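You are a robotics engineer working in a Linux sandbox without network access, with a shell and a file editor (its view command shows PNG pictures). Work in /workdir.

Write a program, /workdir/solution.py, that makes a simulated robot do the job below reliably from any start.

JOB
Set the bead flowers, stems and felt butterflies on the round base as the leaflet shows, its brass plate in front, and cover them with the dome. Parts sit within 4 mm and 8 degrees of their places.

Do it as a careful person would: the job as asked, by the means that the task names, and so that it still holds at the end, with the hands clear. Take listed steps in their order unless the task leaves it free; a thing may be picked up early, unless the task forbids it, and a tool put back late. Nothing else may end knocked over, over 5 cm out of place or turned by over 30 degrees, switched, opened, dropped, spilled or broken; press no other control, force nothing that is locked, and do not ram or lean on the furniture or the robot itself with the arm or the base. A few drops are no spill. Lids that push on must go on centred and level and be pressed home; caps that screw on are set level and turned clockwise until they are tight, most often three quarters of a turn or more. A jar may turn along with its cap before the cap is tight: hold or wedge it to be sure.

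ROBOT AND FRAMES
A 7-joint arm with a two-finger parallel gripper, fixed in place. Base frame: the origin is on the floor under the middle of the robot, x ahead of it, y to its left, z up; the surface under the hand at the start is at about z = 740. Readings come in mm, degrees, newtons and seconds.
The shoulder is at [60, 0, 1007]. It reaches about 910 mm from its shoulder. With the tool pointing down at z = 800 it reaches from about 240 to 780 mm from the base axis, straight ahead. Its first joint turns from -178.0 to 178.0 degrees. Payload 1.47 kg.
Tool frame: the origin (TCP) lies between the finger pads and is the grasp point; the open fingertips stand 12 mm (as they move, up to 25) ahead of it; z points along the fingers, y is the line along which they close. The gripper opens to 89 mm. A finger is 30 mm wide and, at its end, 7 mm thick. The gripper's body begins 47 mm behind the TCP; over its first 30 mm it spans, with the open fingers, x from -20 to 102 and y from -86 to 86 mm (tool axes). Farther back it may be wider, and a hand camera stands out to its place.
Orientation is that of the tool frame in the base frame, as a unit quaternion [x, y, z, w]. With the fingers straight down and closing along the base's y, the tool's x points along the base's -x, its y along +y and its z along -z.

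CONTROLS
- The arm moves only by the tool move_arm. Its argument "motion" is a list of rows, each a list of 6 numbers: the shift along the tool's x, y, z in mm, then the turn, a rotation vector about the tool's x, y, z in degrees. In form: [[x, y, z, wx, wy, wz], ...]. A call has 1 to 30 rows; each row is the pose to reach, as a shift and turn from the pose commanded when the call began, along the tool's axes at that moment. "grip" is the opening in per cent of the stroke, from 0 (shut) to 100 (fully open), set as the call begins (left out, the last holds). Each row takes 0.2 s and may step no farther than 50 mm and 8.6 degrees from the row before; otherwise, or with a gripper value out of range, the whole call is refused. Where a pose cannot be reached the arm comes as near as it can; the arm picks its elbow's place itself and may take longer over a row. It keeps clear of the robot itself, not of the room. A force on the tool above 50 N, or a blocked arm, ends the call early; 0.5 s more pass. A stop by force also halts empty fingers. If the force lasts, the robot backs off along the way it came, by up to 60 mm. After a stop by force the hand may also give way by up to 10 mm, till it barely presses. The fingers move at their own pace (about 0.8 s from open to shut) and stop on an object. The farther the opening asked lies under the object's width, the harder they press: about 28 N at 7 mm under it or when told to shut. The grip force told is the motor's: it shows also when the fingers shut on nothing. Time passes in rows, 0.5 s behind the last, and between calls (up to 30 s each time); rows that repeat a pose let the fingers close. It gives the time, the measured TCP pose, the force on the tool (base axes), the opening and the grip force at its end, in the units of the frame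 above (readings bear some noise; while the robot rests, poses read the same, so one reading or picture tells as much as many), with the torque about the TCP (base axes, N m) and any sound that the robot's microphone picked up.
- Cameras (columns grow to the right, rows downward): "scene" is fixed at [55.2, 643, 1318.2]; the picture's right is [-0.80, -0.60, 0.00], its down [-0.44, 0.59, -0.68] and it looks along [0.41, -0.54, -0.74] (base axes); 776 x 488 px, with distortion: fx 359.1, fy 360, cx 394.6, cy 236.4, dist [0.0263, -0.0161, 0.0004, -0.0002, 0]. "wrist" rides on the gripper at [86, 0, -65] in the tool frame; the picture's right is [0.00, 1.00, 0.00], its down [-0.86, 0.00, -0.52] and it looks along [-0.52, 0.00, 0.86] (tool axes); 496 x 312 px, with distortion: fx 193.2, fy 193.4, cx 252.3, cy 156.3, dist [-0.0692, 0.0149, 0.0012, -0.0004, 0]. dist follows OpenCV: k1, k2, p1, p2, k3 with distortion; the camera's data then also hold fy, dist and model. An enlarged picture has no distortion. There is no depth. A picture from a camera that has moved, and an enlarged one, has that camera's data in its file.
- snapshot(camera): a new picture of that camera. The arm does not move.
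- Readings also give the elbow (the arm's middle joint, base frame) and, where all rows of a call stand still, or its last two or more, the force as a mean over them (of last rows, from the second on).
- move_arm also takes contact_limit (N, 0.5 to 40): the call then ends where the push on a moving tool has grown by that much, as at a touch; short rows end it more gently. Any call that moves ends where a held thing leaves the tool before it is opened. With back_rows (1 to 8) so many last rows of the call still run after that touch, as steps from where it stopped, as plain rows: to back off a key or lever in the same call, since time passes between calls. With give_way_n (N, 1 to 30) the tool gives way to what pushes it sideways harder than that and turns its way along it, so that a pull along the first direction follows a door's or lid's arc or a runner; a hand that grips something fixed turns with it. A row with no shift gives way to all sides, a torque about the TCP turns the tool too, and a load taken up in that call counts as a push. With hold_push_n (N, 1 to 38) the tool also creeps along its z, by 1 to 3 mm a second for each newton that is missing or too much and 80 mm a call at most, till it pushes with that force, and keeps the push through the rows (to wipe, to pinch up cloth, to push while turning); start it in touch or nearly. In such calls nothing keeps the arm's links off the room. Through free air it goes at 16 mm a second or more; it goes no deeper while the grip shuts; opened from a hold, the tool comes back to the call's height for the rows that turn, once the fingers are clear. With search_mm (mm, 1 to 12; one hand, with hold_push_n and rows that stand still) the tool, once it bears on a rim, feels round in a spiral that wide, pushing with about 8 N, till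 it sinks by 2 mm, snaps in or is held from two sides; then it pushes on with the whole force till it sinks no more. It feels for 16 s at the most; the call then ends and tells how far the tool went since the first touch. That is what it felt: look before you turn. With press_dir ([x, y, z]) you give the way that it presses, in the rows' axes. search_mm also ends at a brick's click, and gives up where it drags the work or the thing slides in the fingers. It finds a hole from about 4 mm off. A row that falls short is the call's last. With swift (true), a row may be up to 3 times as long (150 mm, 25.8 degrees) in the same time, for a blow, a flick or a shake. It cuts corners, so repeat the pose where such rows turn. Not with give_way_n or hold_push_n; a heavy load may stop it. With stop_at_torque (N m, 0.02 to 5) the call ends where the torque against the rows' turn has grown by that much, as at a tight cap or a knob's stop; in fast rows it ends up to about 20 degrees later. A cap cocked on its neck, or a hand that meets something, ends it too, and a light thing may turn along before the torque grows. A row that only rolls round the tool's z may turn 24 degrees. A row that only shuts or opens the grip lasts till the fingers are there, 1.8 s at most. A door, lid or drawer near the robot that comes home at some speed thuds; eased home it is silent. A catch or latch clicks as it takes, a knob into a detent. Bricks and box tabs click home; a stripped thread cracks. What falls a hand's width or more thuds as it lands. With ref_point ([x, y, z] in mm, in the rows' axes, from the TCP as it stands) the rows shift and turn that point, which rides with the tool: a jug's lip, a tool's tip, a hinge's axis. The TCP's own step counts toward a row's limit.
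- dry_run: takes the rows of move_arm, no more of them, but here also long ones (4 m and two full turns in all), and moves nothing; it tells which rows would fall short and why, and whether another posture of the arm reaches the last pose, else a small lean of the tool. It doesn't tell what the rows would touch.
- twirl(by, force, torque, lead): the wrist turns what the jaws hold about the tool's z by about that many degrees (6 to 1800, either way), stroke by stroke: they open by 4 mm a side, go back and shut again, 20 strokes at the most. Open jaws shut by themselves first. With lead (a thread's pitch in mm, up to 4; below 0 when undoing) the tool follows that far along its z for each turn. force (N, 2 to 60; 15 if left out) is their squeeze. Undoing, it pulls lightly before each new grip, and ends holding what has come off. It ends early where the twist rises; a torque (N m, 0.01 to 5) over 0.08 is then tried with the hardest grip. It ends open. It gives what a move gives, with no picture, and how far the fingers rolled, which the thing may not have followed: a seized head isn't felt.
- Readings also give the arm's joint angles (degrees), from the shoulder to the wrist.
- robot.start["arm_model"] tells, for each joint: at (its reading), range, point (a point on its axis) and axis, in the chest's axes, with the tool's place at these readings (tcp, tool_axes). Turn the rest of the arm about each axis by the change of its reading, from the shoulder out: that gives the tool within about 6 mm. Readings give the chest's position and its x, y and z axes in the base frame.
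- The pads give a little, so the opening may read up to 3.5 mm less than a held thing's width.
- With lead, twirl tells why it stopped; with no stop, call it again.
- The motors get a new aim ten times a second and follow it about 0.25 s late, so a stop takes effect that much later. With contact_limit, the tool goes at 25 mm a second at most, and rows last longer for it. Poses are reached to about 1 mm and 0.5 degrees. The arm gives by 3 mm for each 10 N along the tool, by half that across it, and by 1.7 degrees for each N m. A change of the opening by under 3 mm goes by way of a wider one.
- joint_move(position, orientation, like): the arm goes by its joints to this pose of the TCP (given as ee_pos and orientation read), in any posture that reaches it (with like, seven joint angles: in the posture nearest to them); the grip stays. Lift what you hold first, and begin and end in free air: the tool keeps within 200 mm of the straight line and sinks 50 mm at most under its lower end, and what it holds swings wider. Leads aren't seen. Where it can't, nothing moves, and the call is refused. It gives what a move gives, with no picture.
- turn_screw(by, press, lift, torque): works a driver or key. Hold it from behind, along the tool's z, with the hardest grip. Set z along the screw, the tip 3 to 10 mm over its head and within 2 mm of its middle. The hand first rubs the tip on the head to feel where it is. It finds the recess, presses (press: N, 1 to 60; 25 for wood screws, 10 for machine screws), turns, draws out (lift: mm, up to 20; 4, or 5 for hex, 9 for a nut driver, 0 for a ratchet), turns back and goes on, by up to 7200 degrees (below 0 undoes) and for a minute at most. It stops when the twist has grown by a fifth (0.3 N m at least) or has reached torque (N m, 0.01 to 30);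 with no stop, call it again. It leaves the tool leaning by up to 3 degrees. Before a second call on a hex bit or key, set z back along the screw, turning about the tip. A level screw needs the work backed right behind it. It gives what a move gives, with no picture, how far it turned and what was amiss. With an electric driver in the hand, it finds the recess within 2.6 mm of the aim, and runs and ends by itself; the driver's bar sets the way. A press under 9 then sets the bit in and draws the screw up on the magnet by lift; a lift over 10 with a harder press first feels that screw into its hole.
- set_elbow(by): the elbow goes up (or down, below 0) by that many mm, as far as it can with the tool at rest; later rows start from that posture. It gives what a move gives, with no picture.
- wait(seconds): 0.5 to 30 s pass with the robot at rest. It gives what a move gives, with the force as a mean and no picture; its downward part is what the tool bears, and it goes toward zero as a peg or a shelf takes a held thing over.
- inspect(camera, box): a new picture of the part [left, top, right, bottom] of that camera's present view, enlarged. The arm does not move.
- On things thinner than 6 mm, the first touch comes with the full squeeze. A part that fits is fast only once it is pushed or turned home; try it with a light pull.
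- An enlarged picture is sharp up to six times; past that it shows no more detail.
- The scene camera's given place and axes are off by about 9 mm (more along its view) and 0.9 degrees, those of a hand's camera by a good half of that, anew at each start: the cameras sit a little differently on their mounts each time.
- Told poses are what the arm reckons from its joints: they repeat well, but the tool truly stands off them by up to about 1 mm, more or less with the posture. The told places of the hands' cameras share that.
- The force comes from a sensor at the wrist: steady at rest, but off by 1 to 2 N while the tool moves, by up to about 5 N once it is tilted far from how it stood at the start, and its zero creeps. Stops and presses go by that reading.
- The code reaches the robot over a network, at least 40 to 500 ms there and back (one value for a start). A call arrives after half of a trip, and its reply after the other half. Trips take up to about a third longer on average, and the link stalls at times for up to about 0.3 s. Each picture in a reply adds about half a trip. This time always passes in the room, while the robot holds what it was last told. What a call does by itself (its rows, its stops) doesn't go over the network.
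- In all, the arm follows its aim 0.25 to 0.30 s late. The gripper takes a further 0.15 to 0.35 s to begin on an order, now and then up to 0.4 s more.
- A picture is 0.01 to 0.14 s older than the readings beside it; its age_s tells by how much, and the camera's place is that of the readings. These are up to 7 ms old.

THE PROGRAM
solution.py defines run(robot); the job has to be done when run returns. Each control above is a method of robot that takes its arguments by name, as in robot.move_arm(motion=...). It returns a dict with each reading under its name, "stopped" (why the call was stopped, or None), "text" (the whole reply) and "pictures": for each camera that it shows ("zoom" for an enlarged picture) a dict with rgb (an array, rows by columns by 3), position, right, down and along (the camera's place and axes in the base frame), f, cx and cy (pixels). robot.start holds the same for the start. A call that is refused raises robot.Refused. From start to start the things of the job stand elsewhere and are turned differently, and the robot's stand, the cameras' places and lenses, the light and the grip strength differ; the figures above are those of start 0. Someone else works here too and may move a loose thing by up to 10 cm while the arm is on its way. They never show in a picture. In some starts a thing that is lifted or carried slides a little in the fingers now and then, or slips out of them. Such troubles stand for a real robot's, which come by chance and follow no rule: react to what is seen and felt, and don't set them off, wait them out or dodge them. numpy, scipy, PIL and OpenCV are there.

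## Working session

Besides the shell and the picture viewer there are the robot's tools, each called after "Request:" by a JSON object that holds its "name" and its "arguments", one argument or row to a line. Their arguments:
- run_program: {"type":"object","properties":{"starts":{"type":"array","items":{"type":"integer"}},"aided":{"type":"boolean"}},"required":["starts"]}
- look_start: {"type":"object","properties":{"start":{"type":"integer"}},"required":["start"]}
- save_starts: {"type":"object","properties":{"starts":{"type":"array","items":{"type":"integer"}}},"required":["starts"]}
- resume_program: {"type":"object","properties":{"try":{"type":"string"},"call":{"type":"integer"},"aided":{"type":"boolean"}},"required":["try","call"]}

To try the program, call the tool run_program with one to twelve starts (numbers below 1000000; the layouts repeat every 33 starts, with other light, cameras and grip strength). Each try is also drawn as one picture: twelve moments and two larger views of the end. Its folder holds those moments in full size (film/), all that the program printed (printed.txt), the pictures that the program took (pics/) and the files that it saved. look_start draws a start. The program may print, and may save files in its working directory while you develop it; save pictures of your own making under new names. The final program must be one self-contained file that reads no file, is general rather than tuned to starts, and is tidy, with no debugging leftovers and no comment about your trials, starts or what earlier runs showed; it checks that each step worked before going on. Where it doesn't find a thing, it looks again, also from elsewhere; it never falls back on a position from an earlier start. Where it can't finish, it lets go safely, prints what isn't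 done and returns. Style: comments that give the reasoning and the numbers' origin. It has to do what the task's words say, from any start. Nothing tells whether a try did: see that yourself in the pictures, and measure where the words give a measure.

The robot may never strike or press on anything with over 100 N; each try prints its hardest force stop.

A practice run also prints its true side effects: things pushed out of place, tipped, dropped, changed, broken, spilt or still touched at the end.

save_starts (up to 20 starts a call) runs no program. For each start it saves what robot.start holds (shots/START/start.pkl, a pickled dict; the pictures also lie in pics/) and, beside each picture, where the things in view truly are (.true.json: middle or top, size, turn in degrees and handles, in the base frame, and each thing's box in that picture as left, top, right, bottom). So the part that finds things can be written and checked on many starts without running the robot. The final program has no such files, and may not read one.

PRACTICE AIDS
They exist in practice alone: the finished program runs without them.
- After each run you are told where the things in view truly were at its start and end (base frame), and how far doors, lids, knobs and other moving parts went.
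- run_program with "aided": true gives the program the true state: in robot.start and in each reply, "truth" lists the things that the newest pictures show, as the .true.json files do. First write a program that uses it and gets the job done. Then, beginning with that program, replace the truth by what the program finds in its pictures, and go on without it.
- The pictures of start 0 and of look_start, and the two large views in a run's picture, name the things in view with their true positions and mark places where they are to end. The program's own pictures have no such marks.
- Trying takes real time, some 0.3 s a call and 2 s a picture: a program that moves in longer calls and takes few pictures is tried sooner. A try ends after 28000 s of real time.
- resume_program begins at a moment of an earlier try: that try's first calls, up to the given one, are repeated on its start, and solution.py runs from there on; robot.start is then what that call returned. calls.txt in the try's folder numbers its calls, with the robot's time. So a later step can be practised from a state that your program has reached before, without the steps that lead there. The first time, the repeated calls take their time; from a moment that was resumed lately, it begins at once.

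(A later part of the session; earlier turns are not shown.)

```bash
cd /workdir && cat src/p3a_base.py src/p3b_shapes.py
```

```text
# ---------------------------------------------------------------------------------- the base's holes

# Heights and sizes, measured in calibrated pictures. The base's frame has its origin in the middle
# of the platform, x to the right and y to the back; the brass plate lies at -y.
BOARD_Z, BASE_Z, HOLE_DEPTH, LEDGE_DROP = 750., 780., 16., 8.
HOLES = dict(red=(0, -53), yellow=(-50, 35), pink=(50, 35), short=(36, -18), medium=(-36, -18), long=(0, 22))
HOLES = {name: vec(place, 0) for name, place in HOLES.items()}


def disc(step, outer, inner=0., reach=None):
    """Averaging kernel over a disc or ring, for maps with that step."""
    r = np.linalg.norm(grid(0, reach or outer, step), axis=-1)
    mask = ((r >= inner) & (r <= outer)).astype(np.float32)
    return mask / mask.sum()


def peaks(score, apart, count, least):
    """Cells of the highest local maxima, best first."""
    tops = (score >= cv2.dilate(score, np.ones((2 * apart + 1,) * 2, np.uint8))) & (score > least)
    return sorted(zip(*np.nonzero(tops)), key=lambda cell: -score[cell])[:count]


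def brown_discs(view):
    """Where the base may be, as (score, point): discs of its size that are redder than all round them.

    Only differences of log(red / blue) count, so the camera's colour cast drops out.
    """
    step = 4
    points = grid(vec(300, 0, BASE_Z - LEDGE_DROP), 950, step)
    pixels = view.project(points)
    seen = (view.inside(pixels) & (view.depth(points) > 50)).astype(np.float32)
    smooth = cv2.blur(view.rgb, (3, 3)) + 6
    redness = view.sample(np.log(smooth[..., 0] / smooth[..., 2]), pixels) * seen

    def mean(kernel):
        share = cv2.filter2D(seen, -1, kernel)
        return np.where(share > .4, cv2.filter2D(redness, -1, kernel) / np.maximum(share, .4), np.nan)

    around = grid(0, 130, step)
    sector = np.floor(np.arctan2(around[..., 1], around[..., 0]) / np.pi * 4) % 8
    drops = []
    for k in range(8):
        inner, outer = (disc(step, *radii, reach=130) * (sector == k) for radii in ((92, 50), (130, 108)))
        drops.append(mean(inner / inner.sum()) - mean(outer / outer.sum()))
    # The worst two sectors are left out, since a finger or the board's frame may lie there.
    score = np.sort(np.nan_to_num(drops), axis=0)[2:5].mean(0).astype(np.float32)
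    return [(score[cell], vec(points[cell][:2], BASE_Z)) for cell in peaks(score, 25, 3, .06)]


def hole_map(view, centre, half):
    """Level points around centre, and how much each looks like a dark hole in a bright brass ring."""
    step = .5
    points = grid(centre, half, step)
    pixels = view.project(points)
    light = np.log(view.sample(view.rgb[..., :2].mean(-1), pixels) + 8)
    score = cv2.filter2D(light, -1, disc(step, 4.6, 3.6, 5) - disc(step, 2.5, 0, 5))
    return points, score * cv2.erode(view.inside(pixels).astype(np.uint8), np.ones((21, 21), np.uint8))


def hole_centre(view, point):
    """Fits a circle to the step from the dark hole to its ring, along 32 rays."""
    light = cv2.GaussianBlur(view.rgb[..., :2].mean(-1), (0, 0), .6)
    rays, radii = ring(1, n=32), np.arange(1.5, 4.6, .05)
    for _ in range(2):
        pixels = view.project(point + rays[:, None] * radii[:, None])
        profiles = map_coordinates(light, [pixels[..., 1], pixels[..., 0]], mode='nearest')
        edge = radii[np.gradient(profiles, axis=1).argmax(1)]
        circle = least_squares(lambda x: rays[:, :2] @ x[:2] + x[2] - edge, [0, 0, 3.1], loss='cauchy', f_scale=.15)
        point = point + vec(circle.x[:2], 0)
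    return point


def match_holes(view, centre, slack):
    """The empty base's pose and its holes by name, from one picture; None without five holes in pattern."""
    points, score = hole_map(view, centre, 65 + slack)
    found = np.array([points[cell] for cell in peaks(score, 10, 12, .2)]).reshape(-1, 3)
    pattern, best = np.array(list(HOLES.values())), None
    for a, b in permutations(found, 2):
        for p, q in combinations(pattern, 2):
            if abs(norm(a - b) / norm(p - q) - 1) < .07:
                turn = rz(bearing(b - a) - bearing(q - p))
                pose = Pose((a + b) / 2 - turn @ (p + q) / 2, turn)
                gaps = np.linalg.norm(pose.at(pattern)[:, None] - found, axis=2)
                misfit = np.minimum(gaps.min(1), 4).sum()
                if (gaps.min(1) < 4).sum() >= 5 and (best is None or misfit < best[0]):
                    best = misfit, pose, gaps
    if best is None:
        return None
    return best[1], {name: hole_centre(view, found[gaps.argmin()])
                     for name, gaps in zip(HOLES, best[2]) if gaps.min() < 4}


def calibrate(sightings, base):
    """The camera's mount error and the base's pose that explain the holes' pixels in all views.

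    sightings are (view, hole's name, pixel). The task gives the mount's error as some 5 mm and 0.5 degrees.
    """
    def misfit(x):
        pose, rest = Pose(x[6:9], rz(x[9])), [x[:3] / 5, x[3:6] / .5, x[8:9] - BASE_Z]
        for view, name, pixel in sightings:
            point = pose.at(HOLES[name])
            rest.append((view.correct(x[:6]).project(point) - pixel) * view.depth(point) / view.f / .2)
        return np.concatenate(rest)

    fit = least_squares(misfit, vec(np.zeros(6), base.p, base.yaw), loss='soft_l1')
    return fit.x[:6], Pose(fit.x[6:9], rz(fit.x[9])), .2 * float(np.median(np.abs(fit.fun[7:])))


# ---------------------------------------------------------------------------------- shapes

# Hue, its half width, least and most saturation of each material, with the grey felt as white point.
COLOURS = {
    'red': (-4, 13, .33, 2), 'pink': (-29, 17, .27, 2), 'yellow': (49, 10, .42, 2), 'green': (130, 45, .28, 2),
    'blue': (-148, 30, .26, 2), 'purple': (-75, 30, .19, 2), 'orange': (37, 22, .5, 2),
    'blue patch': (-161, 13, .24, .6), 'purple patch': (-57, 17, .17, .46), 'orange patch': (51, 12, .42, 2),
    'brass': (39, 14, .48, 2), 'walnut': (21, 9, .13, .6), 'felt': (0, 360, -1, .16)}


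def likeness(view, colour):
    """Picture of how much each pixel is of that colour. Only its differences count, 1 being a full step."""
    if colour not in view.maps:
        hue, saturation, value = cv2.split(cv2.cvtColor(view.smooth, cv2.COLOR_RGB2HSV))
        saturation = saturation * value / (value + 5)  # the grain in dark places is no colour
        if colour in ('white', 'black'):
            like = np.log2(value + 5) * (1.5 if colour == 'white' else -1) - 4 * saturation
        else:
            middle, half, least, most = COLOURS[colour]
            margins = (half - np.abs(wrap(hue - middle))) / 8, (saturation - least) / .14, (most - saturation) / .14
            like = np.clip(np.minimum.reduce(margins) + .5, 0, 1)
        view.maps[colour] = like.astype(np.float32)
    return view.maps[colour]


# A shape is a list of convex pieces. band is how far a piece's colour reaches in from its outline, samples
# how many places of the outline are looked at, and of two pieces that with the nearer anchor hides the other.
# trust weighs its edges in a fit (at 0 it only hides others), and what lies under the height sunk is not seen.
Piece = namedtuple('Piece', 'points colour band samples anchor trust sunk')


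def piece(points, colour, band, samples, anchor=None, trust=1.):
    points = np.concatenate(points)
    return Piece(points, colour, band, samples, points.mean(0) if anchor is None else anchor, trust, -np.inf)


def placed(shape, pose, trust):
    return [one._replace(points=pose.at(one.points), anchor=pose.at(one.anchor), trust=trust) for one in shape]


def turned(profile, colour, band, samples, **more):
    """Piece that is round about the z axis, from (radius, height) pairs."""
    return piece([ring(radius, z, 36 if radius > 8 else 20) for radius, z in profile], colour, band, samples, **more)


def flower_shape(colour):
    """Origin at the pin's foot."""
    return [turned([(6, 16), (14.6, 20), (14.6, 25), (8.5, 30), (1.5, 32)], colour, 3, 60),
            turned([(2.3, 0), (2.9, .6), (2.9, 16)], 'brass', 1.5, 50)]


def stem_shape(length, bead):
    """Origin at the foot."""
    return [turned([(2.3, 0), (2.9, .6), (2.9, length - 23)], 'brass', 1.5, 70),
            turned([(5.2, length - 23), (6.7, length - 20), (6.7, length - 14), (5.7, length - 11.5)], bead, 2, 24,
                   trust=1. if bead == 'green' else .5),
            turned([(2.9, length - 11.5), (2.9, length - .8), (2.1, length)], 'brass', 1.5, 24)]


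# Outlines in the wing's plane, which rises by 27 degrees: (out from the body, toward the head).
WINGS = ([(3.5, 3), (5, .5), (10, -.8), (16, -1), (22, .3), (27, 3.5), (31, 9), (33.5, 15), (34, 20), (32.5, 22.8),
          (29, 23.8), (24, 22.8), (17, 19), (10, 13), (5, 7.5)],
         [(3.3, -2), (8, -1), (15, -2), (22, -4), (26, -7.5), (27.8, -12), (27.5, -17), (25, -21), (20, -23),
          (14, -22), (8, -17), (4, -10)])
PATCHES = ([(10.1, 5.6), (13.1, 4.4), (17.6, 4.3), (21.4, 5.2), (23.8, 7.2), (25.5, 10.2), (26.2, 14.5), (25.2, 16.8),
            (22.3, 17.3), (18.7, 16), (14.5, 12.4), (10.9, 8.3)],
           [(8.1, -6.3), (10.5, -5.8), (16.2, -7.2), (19.4, -8.4), (20.8, -11), (20.8, -15), (19.3, -17.6),
            (16.5, -18.3), (13, -16.8), (10, -13.4), (8.2, -9)])


def butterfly_shape(colour):
    """Origin in the socket's mouth, the head toward y."""
    pieces = [turned([(5.7, 0), (6.8, 2), (6.8, 9), (6, 11)], 'brass', 1.5, 40),
              piece([ring(r, y, 12)[:, [0, 2, 1]] + 17.7 * UP for r, y in ((1.5, -17), (4.7, -9), (4.7, 9), (2.8, 16))],
                    'black', 1.5, 16, trust=.3)]
    for side in (1, -1):
        out, up = vec(side * .891, 0, .454), vec(-side * .454, 0, .891)
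        for wing, patch in zip(WINGS, PATCHES):
            wing, patch = (np.array(flat) @ [out, [0, 1, 0]] + 19.65 * UP for flat in (wing, patch))
            pieces += [piece([wing - .6 * up, wing - 3.2 * up], colour, 5, 16, anchor=wing.mean(0), trust=.3),
                       piece([patch], colour + ' patch', 1.5, 20, anchor=wing.mean(0) + .1 * up)]
    return pieces


# The dome is known by its knob; the origin is in the middle of the glass's rim.
KNOB = [turned([(10.5, 140.5), (13.9, 146), (13.9, 157), (12.7, 161)], 'walnut', 3, 60)]
# The board's felt, and the base's rim, brass plate and holes. The first two are less exact marks than the holes.
FELT = [piece([[(x, y, 0) for x in (-362, 362) for y in (-157, 157)]], 'felt', 6, 160)]
RIM = [turned([(98, -30), (100, -28), (100, -10), (98, -8)], 'walnut', 5, 90, anchor=-500 * UP, trust=.03)]
PLATE = [piece([[(x, y, .3) for x in (-18, 18) for y in (-79, -71)]], 'brass', 2, 30, trust=.1)]
HOLE = [turned([(3.1, 0)], 'black', 1.5, 16)]

Outline = namedtuple('Outline', 'piece points pixels normals scale')


def outlines(shape, pose, view):
    """The visible outline of each piece: points of the shape, their pixels, outward normals and pixels per mm."""
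    found, covers = [], []
    for one in sorted(shape, key=lambda one: norm(pose.at(one.anchor) - view.eye.p)):
        corners = view.project(pose.at(one.points))
        loop = cv2.convexHull(corners.astype(np.float32), returnPoints=False)[:, 0]
        if len(loop) < 3:
            continue
        sides = corners[np.roll(loop, -1)] - corners[loop]
        normals = unit(sides[:, ::-1] * [1, -1])
        if one.trust:
            # Half the samples go by length and half by corner, so that the ends of a thin rod count too.
            lengths = np.linalg.norm(sides, axis=1)
            lengths = lengths / lengths.sum() + 1 / len(loop)
            along = (np.arange(one.samples) + .5) / one.samples * lengths.sum()
            side = np.searchsorted(np.cumsum(lengths), along)
            share = ((np.cumsum(lengths)[side] - along) / lengths[side])[:, None]
            points = share * one.points[loop[side]] + (1 - share) * one.points[np.roll(loop, -1)[side]]
            world = pose.at(points)
            pixels, scale = view.project(world), view.f[0] / np.maximum(view.depth(world), 1)
            free = view.inside(pixels, 3) & (view.depth(world) > 30) & (points[:, 2] > one.sunk)
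            for starts, outward in covers:
                free &= ((pixels[:, None] - starts) * outward).sum(-1).max(1) > .4 * scale
            if free.any():
                found.append(Outline(one, points[free], pixels[free], normals[side][free], scale[free]))
        covers.append((corners[loop], normals))
    return found


def across(line, offsets):
    """Pixels along the outline's normals, at offsets in mm: (points, offsets, 2)."""
    return line.pixels[:, None] + line.normals[:, None] * (line.scale[:, None] * offsets)[..., None]


def supports(shape, pose, view, shifts):
    """Share of the shape's outline, 0 to 1, at which the picture steps from the piece's colour to another.

    There is one value for each of the (n, 2) shifts of the outline, in pixels.
    """
    total, count = np.zeros(len(shifts)), 0
    for line in outlines(shape, pose, view):
        depths = np.array([-1, -.5, .5, 1]) * max(line.piece.band, 2 / line.scale.mean())
        probes = across(line, depths).reshape(-1, 2) + shifts[:, None]
        values = view.sample(likeness(view, line.piece.colour), probes).reshape(len(shifts), -1, 4)
        total += np.clip(values @ [.5, .5, -.5, -.5], -.3, 1).sum(1)
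        count += len(line.points)
    # A shape that is mostly off the picture must not score by the little that shows.
    return total / max(count, .3 * sum(one.samples for one in shape if one.trust))


def support(shape, pose, view):
    return float(supports(shape, pose, view, np.zeros((1, 2)))[0])


def edges(shape, pose, view, reach):
    """Seeks the true outline within reach mm of the shape's: points, their pixels, normals per mm and weights."""
    found = []
    for line in outlines(shape, pose, view):
        pitch = max(.5 / line.scale.mean(), reach / 30)
        band, span = max(int(line.piece.band / pitch), 3), max(int(reach / pitch), 3)
        offsets = np.arange(-span - band, span + band + 1) * pitch
        probes = across(line, offsets)
        sums = np.cumsum(view.sample(likeness(view, line.piece.colour), probes), axis=1)
        step = np.clip((2 * sums[:, band:-band] - sums[:, :-2 * band] - sums[:, 2 * band:]) / band, 0, 1)
        # The colour's step picks the edge; the steepest change of light places it, without the colour's bias.
        slope = np.linalg.norm(np.gradient(view.sample(view.smooth, probes), axis=1), axis=2)[:, band:-band]
        offsets = offsets[band:-band]
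        merit = step ** 2 * (slope + .3 * slope.max(1, keepdims=True)) * np.exp(-.5 * (offsets / offsets[-1]) ** 2)
        best = merit.argmax(1)
        near = merit ** 3 * (np.abs(np.arange(len(offsets)) - best[:, None]) <= 2)
        offset = near @ offsets / (near.sum(1) + 1e-12)
        weight = np.clip(2 * step[np.arange(len(best)), best] - .3, 0, 1) * line.piece.trust
        found.append((line.points, line.pixels + line.normals * (offset * line.scale)[:, None],
                      line.normals / line.scale[:, None], weight))
    return [np.concatenate(column) for column in zip(*found)]


def fit(shape, pose, views, slack, reach=4., frame=None):
    """The pose near the given one at which the shape's outline lies on the edges in the views.

    slack is the doubt in the given pose: three shifts and three turns in frame (by default the base
    frame's axes at the shape's origin). The search narrows from reach mm to 1.
    """
    frame = frame or Pose(pose.p, np.eye(3))
    local, slack = frame.inverse() @ pose, np.maximum(vec(slack), 1e-3)

    def moved(x):
        return frame @ Pose(x[:3], rot(x[3:6])) @ local

    x = np.zeros(7)  # the last is by how much blur and thresholds swell the outline
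    prior = np.diag(1 / vec(slack, .2) ** 2)
    for width in np.geomspace(reach, 1, 3 + int(2 * np.log2(reach))):
        seen = [(view, *columns) for view in views if (columns := edges(shape, moved(x), view, width))]
        if not seen:
            break

        def misfit(y):
            place = moved(y)
            return np.concatenate([((view.project(place.at(points)) - pixels) * normals).sum(1) + y[6]
                                   for view, points, pixels, normals, _ in seen])

        errors = misfit(x)
        slopes = np.stack([(misfit(x + .01 * unit_step) - errors) / .01 for unit_step in np.eye(7)], 1)
        trust, change = np.concatenate([weights for *_, weights in seen]), np.zeros(7)
        for _ in range(6):
            # Neighbouring edges err alike, so each counts as if it were good to 0.6 mm only.
            weights = trust / (1 + ((errors + slopes @ change) / (.3 * width)) ** 2) / .6 ** 2
            change = -np.linalg.solve(slopes.T * weights @ slopes + prior, slopes.T @ (weights * errors) + prior @ x)
        x = x + change
    return moved(x)


def best_shift(shape, pose, view, half):
    """(support, pose) after the best level shift by up to half mm."""
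    moves, middle = grid(0, half, half / 6).reshape(-1, 3), pose.at(shape[0].points.mean(0))
    scores = supports(shape, pose, view, view.project(middle + moves) - view.project(middle))
    return scores.max(), pose.shifted(moves[scores.argmax()])


def triangulate(points, poses, views):
    """The one pose that shows the points in each view where that view's own pose shows them."""
    def moved(x):
        return Pose(poses[0].p + x[:3], rot(x[3:]) @ poses[0].R)

    def misfit(x):
        # The weak pull toward the first pose settles a round part's turn about its own axis.
        return np.concatenate([x / 30] + [(view.project(moved(x).at(points)) - view.project(pose.at(points))).ravel()
                                          for pose, view in zip(poses, views)])

    return moved(least_squares(misfit, np.zeros(6)).x)
```

```bash
cd /workdir && cat src/p3c_search.py src/p3d_room.py src/p4a_grips.py
```

```text
# ---------------------------------------------------------------------------------- the things of the job

STEM_LENGTHS = dict(short=51.5, medium=75.5, long=99.5)
SOCKET_DEPTH = 11.
UPRIGHT = np.eye(3)

# The ways in which a fallen part can rest, as turns from upright: the faces of its hull that hold its middle.
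FALLEN = dict(flower=[(56, 0, 0), (180, 0, 0)], stem=[(87, 0, 0)], dome=[],
              butterfly=[(59, 0, 0), (-61, 0, 0), (0, 52, 0), (0, -52, 0), (180, 0, 0)])


class Part:
    """A thing to be set. Its colour is centred on the point spot and covers about radius mm round it."""

    def __init__(self, name, kind, shape, colour, spot, radius, stem=None):
        self.name, self.kind, self.shape, self.colour, self.stem = name, kind, shape, colour, stem
        self.spot, self.radius = spot * UP, radius
        self.points = np.concatenate([one.points for one in shape])
        self.has_pin = kind in ('flower', 'stem')
        self.pose = None  # where it was last seen
        self.failed = []  # the tool's poses at grips that came to nothing
        self.tries, self.done = 0, False
        # Points on its surface, at most some 12 mm apart, and boxes round it: both for keeping clear.
        if kind == 'dome':
            glass = [(91, z) for z in range(0, 101, 12)] + [(86, 112), (76, 122), (64, 129), (50, 133), (35, 135)]
            self.body = np.concatenate([self.points[::3]] + [ring(r, z, 48) for r, z in glass])
        else:
            self.body = np.concatenate([self.points[::2]] + [ring(2.9, z, 4) for z in np.arange(0, spot, 6)])
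        clouds = [self.body] if kind == 'dome' else [one.points for one in shape]
        self.boxes = np.array([(cloud.min(0), cloud.max(0)) for cloud in clouds])

    def __str__(self):
        return 'the dome' if self.kind == 'dome' else f'the {self.name} {self.kind}'

    def shape_at(self, pose):
        """A pin that stands may have its foot hidden in a hole."""
        if self.has_pin and pose.tilt < 25:
            return [one._replace(sunk=HOLE_DEPTH + .5) for one in self.shape]
        return self.shape

    def support(self, pose, view):
        return support(self.shape_at(pose), pose, view)

    def fit(self, pose, views, shift, tilt, reach=4.):
        """Fits about the spot. Of the turns, that about the own axis is only told for a butterfly."""
        spin = tilt * (self.kind == 'butterfly')
        tilt = 0 if self.kind == 'dome' else tilt
        frame = Pose(pose.at(self.spot), pose.R)
        return fit(self.shape_at(pose), pose, views, (shift, shift, shift, tilt, tilt, spin), reach, frame)

    def align(self, pose, view, half, yaws):
        """(support, pose) after the best of these turns about the vertical and level shifts by up to half mm."""
        if self.kind != 'butterfly' and not 15 < pose.tilt < 165:
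            yaws = [0]
        spot, shape = pose.at(self.spot), self.shape_at(pose)
        return max((best_shift(shape, pose.turned(rz(yaw), spot), view, half) for yaw in yaws), key=first)

    def settle(self, pose, view):
        """(support, pose) after a fit to one view, which keeps the spot's height since it cannot tell distance."""
        tilt = 3 * (self.kind != 'dome')
        pose = fit(self.shape_at(pose), pose, [view], (4, 4, 0, tilt, tilt, 8), 4, Pose(pose.at(self.spot), UPRIGHT))
        return self.support(pose, view), pose


def leaflet_parts():
    """The parts in the order of the leaflet's steps 2 to 7."""
    flowers = [Part(name, 'flower', flower_shape(name), name, 25, 14) for name in ('red', 'yellow', 'pink')]
    stems = [Part(name, 'stem', stem_shape(length, bead), bead, length - 17, 6)
             for (name, length), bead in zip(STEM_LENGTHS.items(), ('green', 'white', 'black'))]
    butterflies = [Part(name, 'butterfly', butterfly_shape(name), name, 26, 24, stem)
                   for name, stem in zip(('orange', 'blue', 'purple'), stems)]
    return flowers + stems + butterflies + [Part('dome', 'dome', KNOB, 'walnut', 152, 13)]


def find_board(view, base):
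    """Pose of the felt, with y pointing away from the robot: the best of all rectangles near the base."""
    step, best = 5, (0, None)
    points = grid(vec(base.p[:2], BOARD_Z), 650, step)
    pixels = view.project(points)
    felt = (view.sample(likeness(view, 'felt'), pixels) - .5) * view.inside(pixels)
    around, out = grid(0, 420, step), bearing(base.p - SHOULDER)
    for yaw in np.arange(out - 180, out, 3):
        beyond = (np.abs(around @ rz(yaw))[..., :2] - FELT[0].points.max(0)[:2]).max(-1)
        border = -np.sign(beyond) * (np.abs(beyond) < 25)
        score = cv2.filter2D(felt.astype(np.float32), -1, border / np.abs(border).sum())
        cell = np.unravel_index(score.argmax(), score.shape)
        if score[cell] > best[0]:
            best = score[cell], Pose(points[cell], rz(yaw))
    return best[1] and fit(FELT, best[1], [view], (20, 20, 0, 0, 0, 4), reach=16)


def blobs(view, part, centre, half, room):
    """Points at centre's height, behind which the picture shows a patch of the part's colour and size."""
    step, radius = 2, part.radius
    points = grid(centre, half, step)
    pixels = view.project(points)
    seen = view.inside(pixels) & (view.depth(points) > 40) & room.on_table(points)
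    like = cv2.filter2D(view.sample(likeness(view, part.colour), pixels), -1, disc(step, radius))
    # A patch stands out from both sides in every direction, which a mere edge does not.
    beside = [np.roll(like, cells, (0, 1)) for cells in np.rint(ring((2 * radius + 3) / step, n=8)[:, :2]).astype(int)]
    score = (like - np.sort(beside, axis=0)[4:7].mean(0)) * seen
    # Black and white patches are many, so more of them are followed up.
    return [points[cell] for cell in peaks(score, radius // step + 3, 12 if part.kind == 'stem' else 4, .06)]


def resting(part, axes, eye, point, room):
    """The pose with these axes in which the part rests on something, its spot on the line from eye through point."""
    lift = axes @ part.spot
    for floor in (room.base.p[2], room.felt):
        if axes[2, 2] < .99:
            height = floor - (part.points @ axes[2]).min()
        elif floor > room.felt:
            height = floor - HOLE_DEPTH * part.has_pin - LEDGE_DROP * (part.kind == 'dome')
        else:
            height = floor + PEG_HEIGHT * (part.kind == 'butterfly')
        spot = eye + (point - eye) * (height + lift[2] - eye[2]) / (point[2] - eye[2])
        if norm((spot - room.base.p)[:2]) < 90:
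            break
    return Pose(spot - lift, axes)


def search(part, views, centre, half, room):
    """Poses, standing or fallen, in which the views seem to show the part: (support, pose), best first."""
    stances = [UPRIGHT] + [rot(turn) for turn in FALLEN[part.kind]]
    yaws, guesses = range(0, 360, 6 if part.kind == 'stem' else 12), []
    for view in views:
        for blob in blobs(view, part, vec(centre[:2], room.felt + .7 * part.spot[2]), half, room):
            guesses += [(*part.align(resting(part, axes, view.eye.p, blob, room), view, .6 * part.radius, yaws), view)
                        for axes in stances]
    return ranked(part.settle(pose, view) for _, pose, view in ranked(guesses)[:10])


# ---------------------------------------------------------------------------------- clearance

def hand_boxes(opening):
    """The hand's half at y > 0 as boxes (low corner, high corner) in the tool frame.

    The task gives the fingers and the first 30 mm of the body; the rest is read off the scene's pictures.
    """
    tip, side = fingertip(opening), opening / 2
    return np.array([[(-15, side, tip - 20), (15, side + 8, tip)],
                     [(-15, side, tip - 42), (15, side + 17, tip - 20)],
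                     [(-19, side - 6, -47), (19, side + 35, tip - 42)],
                     [(-21, 0, -80), (21, side + 42, -46)],
                     [(21, 0, -85), (105, 20, -44)],
                     [(-45, 0, -100), (60, 58, -80)],
                     [(-80, 0, -290), (60, 58, -100)]])


def gap(boxes, points):
    """Least distance from the points to the boxes; below 0 inside."""
    beyond = np.maximum(boxes[:, :1] - points, points - boxes[:, 1:])
    return float((np.linalg.norm(np.maximum(beyond, 0), axis=2) + np.minimum(beyond.max(2), 0)).min(initial=99))


def hand_gap(tool, opening, points):
    points = tool.inverse().at(points[np.linalg.norm(points - tool.p, axis=1) < 320])
    points[:, 1] = np.abs(points[:, 1])
    return gap(hand_boxes(opening), points)


# Shares of a box at which its face toward the fingertips is tested against the floor.
FACE = np.array(list(product(np.linspace(0, 1, 5), (0, 1), [1])))

# In the board's frame, measured in pictures. The leaflet stands 178 mm behind the middle and leans back by
# 30 degrees, up to 255 mm over the felt. The pegs hold a butterfly's mouth 14 mm over the felt.
LEAFLET = np.array([(x, 172 + .55 * z, z) for x in range(-420, 421, 20) for z in range(0, 261, 20)], float)
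PEGS = np.array([(x, y, z) for x, y in ((-175, 105), (-230, 0), (-290, 105)) for z in (5, 12, 19, 25)], float)
PEG_HEIGHT, RACK_HEIGHT, BOARD_THICKNESS = 14., 16., 10.


class Room:
    """Tells how far the hand, and what it holds, stays from the other things as they were last seen."""

    def __init__(self, board, base, others):
        self.from_board, self.base, self.felt = board.inverse(), base, base.p[2] - (BASE_Z - BOARD_Z)
        self.points = np.concatenate([board.at(LEAFLET), board.at(PEGS)]
                                     + [part.pose.at(part.body) for part in others if part.pose])

    def on_table(self, points):
        """Tells the points over the board or the table round it, short of the leaflet."""
        x, y, _ = np.moveaxis(self.from_board.at(points), -1, 0)
        return (np.abs(x) < 520) & (-290 < y) & (y < 190)

    def floor(self, points):
        """Height of what lies under the points: the base's platform or ledge, a rack, the table or the felt."""
        radius = np.linalg.norm((points - self.base.p)[:, :2], axis=1)
        x, y, _ = self.from_board.at(points).T
        places = [radius < 87, radius < 102, (np.abs(y + 95) < 13) & (np.abs(np.abs(x) - 215) < 78),
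                  (np.abs(x) > 372) | (np.abs(y) > 167)]
        heights = [self.base.p[2], self.base.p[2] - LEDGE_DROP, self.felt + RACK_HEIGHT, self.felt - BOARD_THICKNESS]
        return np.select(places, heights, self.felt)

    def headroom(self, points):
        return float((points[:, 2] - self.floor(points)).min())

    def hand_headroom(self, tool, opening):
        boxes = hand_boxes(opening)
        half = (boxes[:, :1] + FACE * (boxes[:, 1:] - boxes[:, :1])).reshape(-1, 3)
        return self.headroom(tool.at(np.r_[half, half * [1, -1, 1]]))

    def hand_gap(self, tool, opening):
        return hand_gap(tool, opening, self.points)

    def part_gap(self, part, pose):
        return gap(part.boxes, pose.inverse().at(self.points[np.linalg.norm(self.points - pose.p, axis=1) < 230]))

    def hides(self, eye, point):
        """Whether something stands in the line of sight, other than right by the point."""
        sight = unit(eye - point)
        along = (self.points - point) @ sight
        aside = np.linalg.norm(np.cross(self.points - point, sight), axis=1)
        return bool(((along > 10) & (along < norm(eye - point)) & (aside < 12)).any())

    def price(self, tool, opening, rise, shut=None, short=0.):
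        """Price of working at a pose that the hand comes down to from rise mm above; infinite if it cannot.

        The fingers shut there to the width shut, and the hand may stay short mm above the pose.
        """
        if not (reachable(tool) and reachable(tool.shifted(rise * UP))):
            return np.inf
        lacking = max(.8 - self.hand_headroom(tool, shut or opening), 0)
        if lacking > short:
            return np.inf
        least = min(self.hand_gap(tool.shifted(up * UP), opening) for up in (lacking, 20, 45, 80))
        if least < 1:
            return np.inf
        # Room to spare counts up to 15 mm. The last joint is kept off its ends, and the hand is kept
        # from pointing along the forearm, where the wrist has to swing round.
        return (12 / min(least, 15) + lacking / 5 + max(abs(posture(tool)[1]) - 150, 0) / 30
                + 15 * max(tool.R[:, 2] @ heading(outward(tool.p)) - .45, 0))


# ---------------------------------------------------------------------------------- grips

# Where the pads touch a part (its own frame), how wide it is there, how far the fingertips reach past that
# point, where on the pad's width it lies, the lean that suits best, and the turns about the part's axis in
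# which it can be held so (None: any). The fingers come in 16 mm wider than the part.
Hold = namedtuple('Hold', 'point width depth offset lean spins')
MARGIN = 16.


def holds_of(part):
    """The first is the one by which the part is set; the others only serve to stand a fallen butterfly up."""
    if part.kind == 'butterfly':
        # By the fore wings' tips, near the pads' front edge so that they pass the long stem; the lean lets the
        # camera see the socket from behind. Then by the hind wings' tips, along either wing, and by the socket.
        return [Hold(vec(0, 19.5, 32), 61.5, 7.5, -7, 22, (90, 270)), Hold(vec(0, -13, 30.5), 50.5, 5, 0, 0, (90, 270)),
                *(Hold(vec(x, .4, 29), 46.8, 9, 0, 0, (0, 180)) for x in (22.5, -22.5)),
                Hold(5.5 * UP, 13.6, 4, 0, 0, (0, 90, 180, 270))]
    return [{'flower': Hold(22.5 * UP, 30.8, 4.7, 0, 0, None), 'stem': Hold(part.spot, 13.4, 5, 0, 0, None),
             'dome': Hold(151 * UP, 28, 8, 0, 0, None)}[part.kind]]


# A grip: its price so far, the hold, the tool's pose in the part's frame, and the tool's lean against the part.
Grip = namedtuple('Grip', 'price hold tool lean')
# Leaning back, the hand has room down to -60 degrees; leaning forward, its camera soon meets the floor.
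LEANS = np.arange(-60, 37, 6)


def grips_of(part, pose):
    """The grips with a level closing line for a part at that pose, the most ordinary first."""
    found, standing = [], pose.tilt < 15
    for hold in holds_of(part):
        level = bearing(pose.R[2]) if 15 < pose.tilt < 165 else -pose.yaw
        for spin in hold.spins or level + np.arange(0, 360, 15):
            axes = pose.R @ tool_axes(spin)
            if abs(axes[2, 1]) > .3:
                continue
            # Near the pad's corner a part can be reached at a slant, though it lies on the floor.
            pads = [(hold.offset, hold.depth), (6, hold.depth), (-6, hold.depth), (10.5, 3), (-10.5, 3)]
            for lean, (offset, depth) in product(hold.lean % 6 * standing + LEANS, pads[:1 if standing else 5]):
                own = wrap(lean - tool_lean(axes))
                turn = tool_axes(spin, own)
                tool = Pose(hold.point - turn @ vec(offset, 0, fingertip(hold.width) - depth), turn)
                price = abs(lean - hold.lean * standing) / 30 + abs(offset - hold.offset) / 8 + 5 * abs(axes[2, 1])
                found.append(Grip(price + 3 * (standing and hold.spins is not None and spin != 90), hold, tool, own))
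    return sorted(found, key=first)


def laid(part, tool, held):
    """(degrees amiss, axes): how the held part comes nearest to its best stance by a change of the hand's lean.

    A butterfly and the dome stand; a pin would topple, so it is laid on its side.
    """
    wanted, options = FALLEN[part.kind][0][0] * part.has_pin if FALLEN[part.kind] else 0, []
    for lean in np.arange(-60, 31, 2):
        pose = Pose(tool.p, tool_axes(tool_yaw(tool.R), lean)) @ held
        options.append((abs(pose.tilt - wanted), pose))
    amiss, pose = min(options, key=first)
    return amiss, rz(pose.yaw) if pose.tilt < 20 and not part.has_pin else pose.R
```

```bash
cd /workdir && sed -n 1,380p src/p4b_job.py
```

```text
# ---------------------------------------------------------------------------------- the job

SEEN = .3  # support from which a thing counts as seen; other things of its colour reach about that
TRIES = 7  # for each part


class Job:
    def __init__(self, robot):
        self.robot, self.arm = robot, Arm(robot)
        self.parts = leaflet_parts()
        self.base = self.board = None
        self.load = self.hold = self.held = None  # the part in the fingers, by which hold, and its pose in the tool frame
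        self.skew = np.zeros(3)  # what has to be added to that pose as a single picture gives it

    # ------------------------------------------------------------------------------ finding the base and the board

    def overhead(self, point, yaw, lean=0.):
        """A pose from which all is seen and nothing touched: the fingertips pass 20 mm over the leaflet."""
        return drawn_in(Pose(vec(point[:2], 1050), tool_axes(yaw, lean)))

    def base_guesses(self, views):
        """Places of brown discs within reach, those first that several views agree on."""
        discs = [found for view in views for found in brown_discs(view) if 300 < norm(found[1][:2]) < 850]
        return sorted((point for _, point in ranked(discs)),
                      key=lambda point: -sum(score for score, other in discs if norm(other - point) < 70))

    def find_base(self):
        """Goes over the likeliest discs until one has the base's holes; else turns about and looks anew."""
        arm, tried = self.arm, []
        views = [View(picture) for picture in self.robot.start['pictures'].values()]
        arm.move(arm.pose.raised_to(max(arm.pose.p[2], 1050)), opening=OPEN)
        for azimuth in (45, 0, -45, 90, -90, None):
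            for guess in [point for point in self.base_guesses(views) if all(norm(point - p) > 70 for p in tried)][:2]:
                tried.append(guess)
                arm.unfold(self.overhead(guess - 30 * heading(outward(guess)), outward(guess) - 45, -10))
                for _, point in brown_discs(arm.snapshot())[:2]:
                    match = match_holes(arm.zoom(point, 100), point, 25)
                    if match:
                        self.base = match[0]
                        return
            if azimuth is not None:
                arm.unfold(self.overhead(SHOULDER + 450 * heading(azimuth), azimuth - 45))
                views = [arm.snapshot()]
        raise Trouble('the base is nowhere to be seen')

    def calibrate(self):
        """Sees the holes from five sides, all of them above the dome's knob, and corrects the camera's mount."""
        arm, sightings = self.arm, []
        for roll, lean, height, back in ((-145, 20, 150, 100), (-75, -20, 160, -20), (140, -10, 170, 0),
                                         (70, 15, 160, 60), (0, 0, 160, -40)):
            yaw = outward(self.base.p) - 180 - roll
            arm.move(drawn_in(Pose(self.base.p + height * UP - back * heading(yaw), tool_axes(yaw, lean))))
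            view = arm.zoom(self.base.p, 85)
            match = match_holes(view, self.base.p, 25)
            if match:
                self.base = match[0]
                sightings += [(view, name, view.project(point)) for name, point in match[1].items()]
        if len(sightings) < 15:
            raise Trouble("the base's holes cannot be made out")
        mount_error, base, misfit = calibrate(sightings, self.base)
        print('cal', mount_error.round(2), base.p.round(2), round(base.yaw, 2), round(misfit, 3))  # DEV
        if misfit > .3:
            raise Trouble('the views of the base do not agree')
        arm.mount_error, self.base = mount_error, base

    def balance_white(self):
        """The felt round the base is grey; the less red part of what lies there leaves out wood and parts."""
        view = self.arm.snapshot()
        colours = view.sample(view.smooth, view.project(self.base.at(ring(125, -30, 120)))[None])[0] + 1
        redness = colours[:, 0] / colours[:, 2]
        grey = np.median(colours[(redness <= np.percentile(redness, 70)) & (colours.min(1) > 15)], axis=0)
        self.arm.gains = self.arm.gains * grey.mean() / grey

    def find_board(self):
        out = outward(self.base.p)
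        self.arm.move(self.overhead(self.base.p + 20 * heading(out), out + 180, -8), opening=2)
        self.balance_white()
        view = self.arm.snapshot()
        board = find_board(view, self.base)
        if not board or support(FELT, board, view) < .35:
            raise Trouble('the board cannot be made out')
        self.board = board

    def base_marks(self):
        """The base's exact marks, which are the free holes and the flowers that are set, and what hides them."""
        marks, to_base = [], self.base.inverse()
        for part in self.parts[:-1]:
            if part.done and part.kind == 'flower':
                marks += placed(part.shape[:1], to_base @ self.place_of(part), 1)
            elif part.done or part is self.load:
                marks += placed(part.shape, to_base @ (self.place_of(part) if part.done else self.arm.pose @ self.held), 0)
            if part.has_pin and not part.done:
                marks += placed(HOLE, Pose(HOLES[part.name], UPRIGHT), 1)
        return marks

    def move_base(self, pose):
        """Takes the base's new pose; what is set on it has gone along."""
        for part in self.parts:
            if part.done:
                part.pose = pose @ self.base.inverse() @ part.pose
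        self.base = pose

    def track_base(self, slack=2.):
        """Looks from where the hand is whether the base stands within some slack mm of where it did, and follows it."""
        view, marks = self.arm.zoom(self.base.p, 95), self.base_marks()
        pose = fit(RIM + PLATE + marks, self.base, [view], (slack, slack, 0, 0, 0, slack), 2 * slack)
        print('base', round(support(marks, pose, view), 2), (pose.p - self.base.p).round(1), round(pose.yaw - self.base.yaw, 1))  # DEV
        if support(marks, pose, view) < SEEN:
            return False
        self.move_base(pose)
        return True

    def refind_base(self):
        """Finds a base that has been moved from above: its rim gives the middle, its marks the turn."""
        for roll in (0, 60, -60):
            self.travel(self.overhead(self.base.p, outward(self.base.p) + 180 + roll, -15))
            for _, point in brown_discs(self.arm.snapshot())[:2]:
                view, marks = self.arm.zoom(point, 125), PLATE + self.base_marks()
                rim = fit([RIM[0]._replace(trust=1)], Pose(vec(point[:2], self.base.p[2]), UPRIGHT), [view],
                          (15, 15, 0, 0, 0, 0), 16)
                score, pose = max((best_shift(marks, Pose(rim.p, rz(yaw)), view, 6) for yaw in range(0, 360, 2)), key=first)
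                print('refind', round(score, 2), pose.p.round(1), round(pose.yaw))  # DEV
                if score > SEEN:
                    self.move_base(pose)
                    if self.track_base():
                        return
        raise Trouble('the base is not seen')

    # ------------------------------------------------------------------------------ moving about

    def room(self, without=None):
        return Room(self.board, self.base, [part for part in self.parts if part not in (without, self.load)])

    def clearance(self, room, tool, opening):
        gaps = [room.hand_gap(tool, opening), room.hand_headroom(tool, opening)]
        if self.load:
            pose = tool @ self.held
            gaps += [room.part_gap(self.load, pose), room.headroom(pose.at(self.load.body))]
        return min(gaps)

    def travel(self, goal, opening=None):
        """Up, across and down; across at the least height that leaves 15 mm to everything."""
        arm, room = self.arm, self.room()
        widths = (opening or arm.opening, arm.opening)

        def least(poses):
            return min(self.clearance(room, pose, width) for pose in poses for width in widths)

        def clear(start, end, wanted):
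            return all(least([pose]) > wanted for rows in arm.way(start, end, 100, 50) for pose in rows)

        if norm(goal.p - arm.pose.p) < 120 and clear(arm.pose, goal, np.clip(least([arm.pose, goal]) - 1, 2, 15)):
            return arm.move(goal, opening=opening)
        for height in np.arange(max(arm.pose.p[2], goal.p[2]), 1150, 12):
            start, end = drawn_in(arm.pose.raised_to(height)), drawn_in(goal.raised_to(height))
            if clear(start, end, 15):
                break
        else:
            raise Trouble('there is no clear way')
        for stop in (start, end, goal):
            if not arm.near(stop, 1):
                arm.move(stop, opening=opening if stop is end else None)
        if opening and abs(opening - arm.opening) > 3:
            arm.grip(opening)

    def rolling(self, tool):
        """A small price on turning the wrist from where it is."""
        return abs(posture(tool)[1] - self.arm.roll) / 400

    # ------------------------------------------------------------------------------ finding the parts

    def close_up(self, part, pose, margin):
        """Enlarged picture of the part at that pose, with margin mm all round."""
        points = pose.at(part.points)
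        sight = unit(points.mean(0) - (self.arm.pose @ MOUNT).p)
        middle = (points.min(0) + points.max(0)) / 2
        return self.arm.zoom(middle, np.linalg.norm(np.cross(points - middle, sight), axis=1).max() + margin)

    def taken(self, part, pose):
        """Whether another part is known to be there, of which this is only a likeness."""
        middle = pose.at(np.outer([.6, 1], part.spot))
        return any(other.pose and gap(other.boxes, other.pose.inverse().at(middle)) < 1
                   for other in self.parts if other not in (part, self.load) and other.kind != 'dome')

    def scans(self):
        """Yields sets of enlarged pictures of the board and the table round it, each set from another place above."""
        for x, turn in ((0, 0), (-220, 25), (220, -25), (0, 70), (0, -70)):
            # Shut fingers hide the least.
            self.travel(self.overhead(self.board.at([x, 55, 0]), self.board.yaw + 270 + turn), 2)
            columns = (-250, 0, 250) if x == 0 else (.3 * x, 1.5 * x)
            yield [self.arm.zoom(self.board.at([u, v, z]), 130) for u in columns for v, z in ((-80, 30), (80, 60))]

    def survey(self):
        """Learns where all parts stand, so that the hand can keep clear of them."""
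        for views in self.scans():
            room = self.room()
            found = [(score, pose, part) for part in self.parts if not part.pose
                     for score, pose in search(part, views, self.board.p, 520, room)]
            # The surest first: a weaker find in the same place is a likeness in colour only.
            for score, pose, part in ranked(found):
                if score > 1.3 * SEEN and not part.pose and not self.taken(part, pose):
                    part.pose = pose
                    print('survey', part, round(score, 2), pose.p.round(1), round(pose.tilt))  # DEV
            if all(part.pose for part in self.parts):
                return

    def vantages(self, part, opening):
        """Two poses some 70 degrees apart round the part, from which the camera sees it below the fingertips."""
        room, others, spot, options = self.room(), self.room(part), part.pose.at(part.spot), []
        for yaw, lean in product(range(0, 360, 15), (0, 20)):
            axes = tool_axes(yaw, lean)
            for rise in (55, 85, 120, 170, 230):
                tool = Pose(spot - axes @ vec(50 - .45 * rise, 0, rise), axes)
                if reachable(tool) and self.clearance(room, tool, opening) > 18:
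                    price = others.price(tool, opening, 0) + rise / 60 + lean / 40 + self.rolling(tool)
                    options.append((price + 4 * others.hides((tool @ MOUNT).p, spot), yaw, tool))
                    break
        if not options:
            raise Trouble(f'{part} is out of reach')
        _, yaw, one = min(options, key=first)
        _, _, other = min(options, key=lambda option: option[0] + abs(abs(wrap(option[1] - yaw)) - 70) / 25)
        return one, other

    def examine(self, part):
        """Measures the part from two sides. Returns the two views, or None if it is not about where it was."""
        opening, pose, views, poses = holds_of(part)[0].width + MARGIN, part.pose, [], []
        for vantage in self.vantages(part, opening):
            self.travel(vantage, opening)
            view = self.close_up(part, pose, 22)
            score, seen = part.settle(part.align(pose, view, 15, range(-18, 19, 6))[1], view)
            if score < 2 * SEEN and not views:
                found = search(part, [view], pose.at(part.spot), 90, self.room())
                score, seen = ranked([(score + .1, seen)] + [one for one in found if not self.taken(part, one[1])])[0]
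                if norm(seen.p - pose.p) > 25 and score > SEEN:
                    print('elsewhere', part, round(score, 2), seen.p.round(1), round(seen.tilt))  # DEV
                    part.pose = seen
                    return None
            if part.support(seen, view) < .8 * SEEN:
                print('unseen', part, round(score, 2))  # DEV
                part.pose = None
                return None
            pose = seen
            views.append(view)
            poses.append(seen)
        marks = part.points[::25] if part.kind == 'butterfly' else np.outer([.3, 1], part.spot)
        pose = triangulate(marks, poses, views)
        pose = part.fit(Pose(pose.at(part.spot) - part.spot, UPRIGHT) if part.kind == 'dome' else pose, views, 3, 4)
        scores = [part.support(pose, view) for view in views]
        print('examine', part, np.round(scores, 2), pose.p.round(1), round(pose.tilt, 1), round(pose.yaw, 1))  # DEV
        part.pose = pose if np.mean(scores) > 1.2 * SEEN and min(scores) > .8 * SEEN else None
        return views if part.pose else None

    def locate(self, part):
        """Examines the part where it was last seen, and else wherever the scans seem to show it."""
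        def candidates():
            yield part.pose
            tried = []
            for views in self.scans():
                found = [pose for score, pose in search(part, views, self.board.p, 560, self.room())
                         if score > .8 * SEEN and not self.taken(part, pose)]
                for pose in found[:4]:
                    if all(norm(pose.at(part.spot) - spot) > 15 for spot in tried):
                        tried.append(pose.at(part.spot))
                        print('candidate', part, pose.p.round(1), round(pose.tilt))  # DEV
                        yield pose

        for part.pose in candidates():
            for _ in range(3):
                views = part.pose and reachable_at_all(part.pose.p) and self.examine(part)
                if views:
                    return views
            part.pose = None
        part.tries += 3
        raise Trouble(f'{part} is nowhere to be seen')

    # ------------------------------------------------------------------------------ planning

    def place_of(self, part, spin=0.):
        """The part's pose in the finished display; spin turns the parts that are round."""
        if part.kind == 'dome':
            origin = -LEDGE_DROP * UP
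        elif part.kind == 'butterfly':
            origin, spin = HOLES[part.stem.name] + (STEM_LENGTHS[part.stem.name] - HOLE_DEPTH - SOCKET_DEPTH) * UP, 0
        else:
            origin = HOLES[part.name] - HOLE_DEPTH * UP
        return self.base @ Pose(origin, rz(spin))

    def best_place(self, part, held, room):
        """(price, spin) of the best turn in which the part, so held, can be set."""
        width, options = holds_of(part)[0].width, []
        for spin in range(0, 1 if part.kind == 'butterfly' else 360, 15):
            tool = self.place_of(part, spin) @ held.inverse()
            # A pin that is let go half way into its hole drops home.
            price = room.price(tool, width + 10, 125 if part.kind == 'dome' else 40, width, 8 * part.has_pin)
            options.append((price + self.rolling(tool), spin))
        return min(options, key=first)

    def taking(self, part, pose, grip, room):
        """Price of taking the part at that pose with that grip."""
        tool, width = pose @ grip.tool, grip.hold.width
        price = room.price(tool, width + MARGIN, 30, width, 1 * (pose.tilt < 15))
        if price == np.inf or part.kind == 'butterfly' and hand_gap(grip.tool, width + 3, part.body) < 0:
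            return np.inf
        again = sum(norm(tool.p - old.p) < 25 and norm(rotvec(tool.R.T @ old.R)) < 25 for old in part.failed)
        return price + self.rolling(tool) + 2 * again

    def best_grip(self, part, pose, room):
        """(price, grip) of the grip that best suits both the taking and the setting."""
        best, hold = (np.inf, None), holds_of(part)[0]
        # Leaning further back, the part would hide from the camera what it goes into.
        grips = [(grip.price + abs(grip.lean - hold.lean) / 20, grip) for grip in grips_of(part, pose)
                 if grip.hold.width == hold.width and -24 <= grip.lean <= 48 and (part.has_pin or pose.tilt < 15)]
        for price, grip in sorted(grips, key=first):
            # Taking and setting cost at least 0.8 each.
            if price + 1.6 < best[0]:
                price += self.taking(part, pose, grip, room)
                if price + .8 < best[0]:
                    best = min(best, (price + self.best_place(part, grip.tool.inverse(), room)[0], grip), key=first)
        return best

    def rescue_grip(self, part, room):
        """The best grip to fetch a part that cannot be set from how it lies, and to put it down better."""
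        best = (np.inf, None)
        for grip in grips_of(part, part.pose):
            if grip.price < best[0]:
                price = grip.price + self.taking(part, part.pose, grip, room)
                if price < best[0]:
                    amiss = laid(part, part.pose @ grip.tool, grip.tool.inverse())[0]
                    best = min(best, (price + amiss / 6, grip), key=first)
        if best[1] is None:
            raise Trouble(f'the hand has no room to take {part}')
        return best[1]

    def free_place(self):
        """A pose on open felt for the held part, from which it can be taken again."""
        part, room = self.load, self.room()
        axes = laid(part, self.arm.pose, self.held)[1]
        spots = []
        for x, y in product(range(-300, 301, 30), range(-120, 121, 30)):
            spot = vec(self.board.at([x, y, 0])[:2], room.felt)
            flat = [radius for radius in (30, 45, 60, 80, 100) if not np.any(room.floor(spot + ring(radius)) - room.felt)]
            free = np.linalg.norm((room.points - spot)[:, :2], axis=1).min()
            spots.append((min(free, max(flat, default=0)) * (room.floor(spot[None])[0] == room.felt), spot))
        options = []
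        for (free, spot), yaw in product(ranked(spots)[:8], range(0, 360, 30)):
            turn = rz(yaw) @ axes
            middle = turn @ (part.body.min(0) + part.body.max(0)) / 2
            pose = Pose(spot - vec(middle[:2], (part.body @ turn[2]).min()), turn)
            price = room.price(pose @ self.held.inverse(), self.hold.width + 10, 30, self.hold.width, 6)
            if room.part_gap(part, pose) > 8 and room.headroom(pose.at(part.body)) > -1:
                options.append((price + 100 / max(free, 1), pose))
        options = [option for option in sorted(options, key=first)[:16] if option[0] < np.inf]
        if not options:
            raise Trouble(f'there is no free place for {part}')
        return min(options, key=lambda option: option[0] + min(self.best_grip(part, option[1], room)[0], 20))[1]

    # ------------------------------------------------------------------------------ taking a part

    def fit_held(self, part, pose, view):
        """The pose that one view gives for a part between the pads, where it is free to slide and to nod."""
        frame = Pose(pose.at(self.hold.point), rz(tool_yaw(view.tool.R)))
        pitch = .3 if part.kind == 'dome' else 3
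        return fit(part.shape, pose, [view], (.5, .7, 1.5, pitch / 2, pitch, 2 * (part.kind == 'butterfly')), 3, frame)

    def measure_held(self, view=None):
        """Updates the held part's pose in the tool frame, and tells by how many mm its origin has moved."""
        part, before = self.load, self.held
        if abs(self.arm.opening - self.hold.width) > 5:
            raise Trouble(f'{part} has slipped')
        view = view or self.close_up(part, self.arm.pose @ before, 14)
        expected = view.tool @ before.shifted(-self.skew)
        pivot, slides, guesses = expected.at(self.hold.point), np.arange(13.)[:, None] * -UP, []
        shifts = view.project(pivot + slides) - view.project(pivot)
        for nod in [0] if part.kind == 'dome' else range(-60, 61, 3):
            pose = expected.turned(rot(nod * view.tool.R[:, 1]), pivot)
            # It takes a clearly better match to believe in a slide or a nod.
            scores = supports(part.shape, pose, view, shifts) + .015 * slides[:, 2] - .015 * abs(nod) ** .7
            guesses.append((scores.max(), pose.shifted(slides[scores.argmax()])))
```

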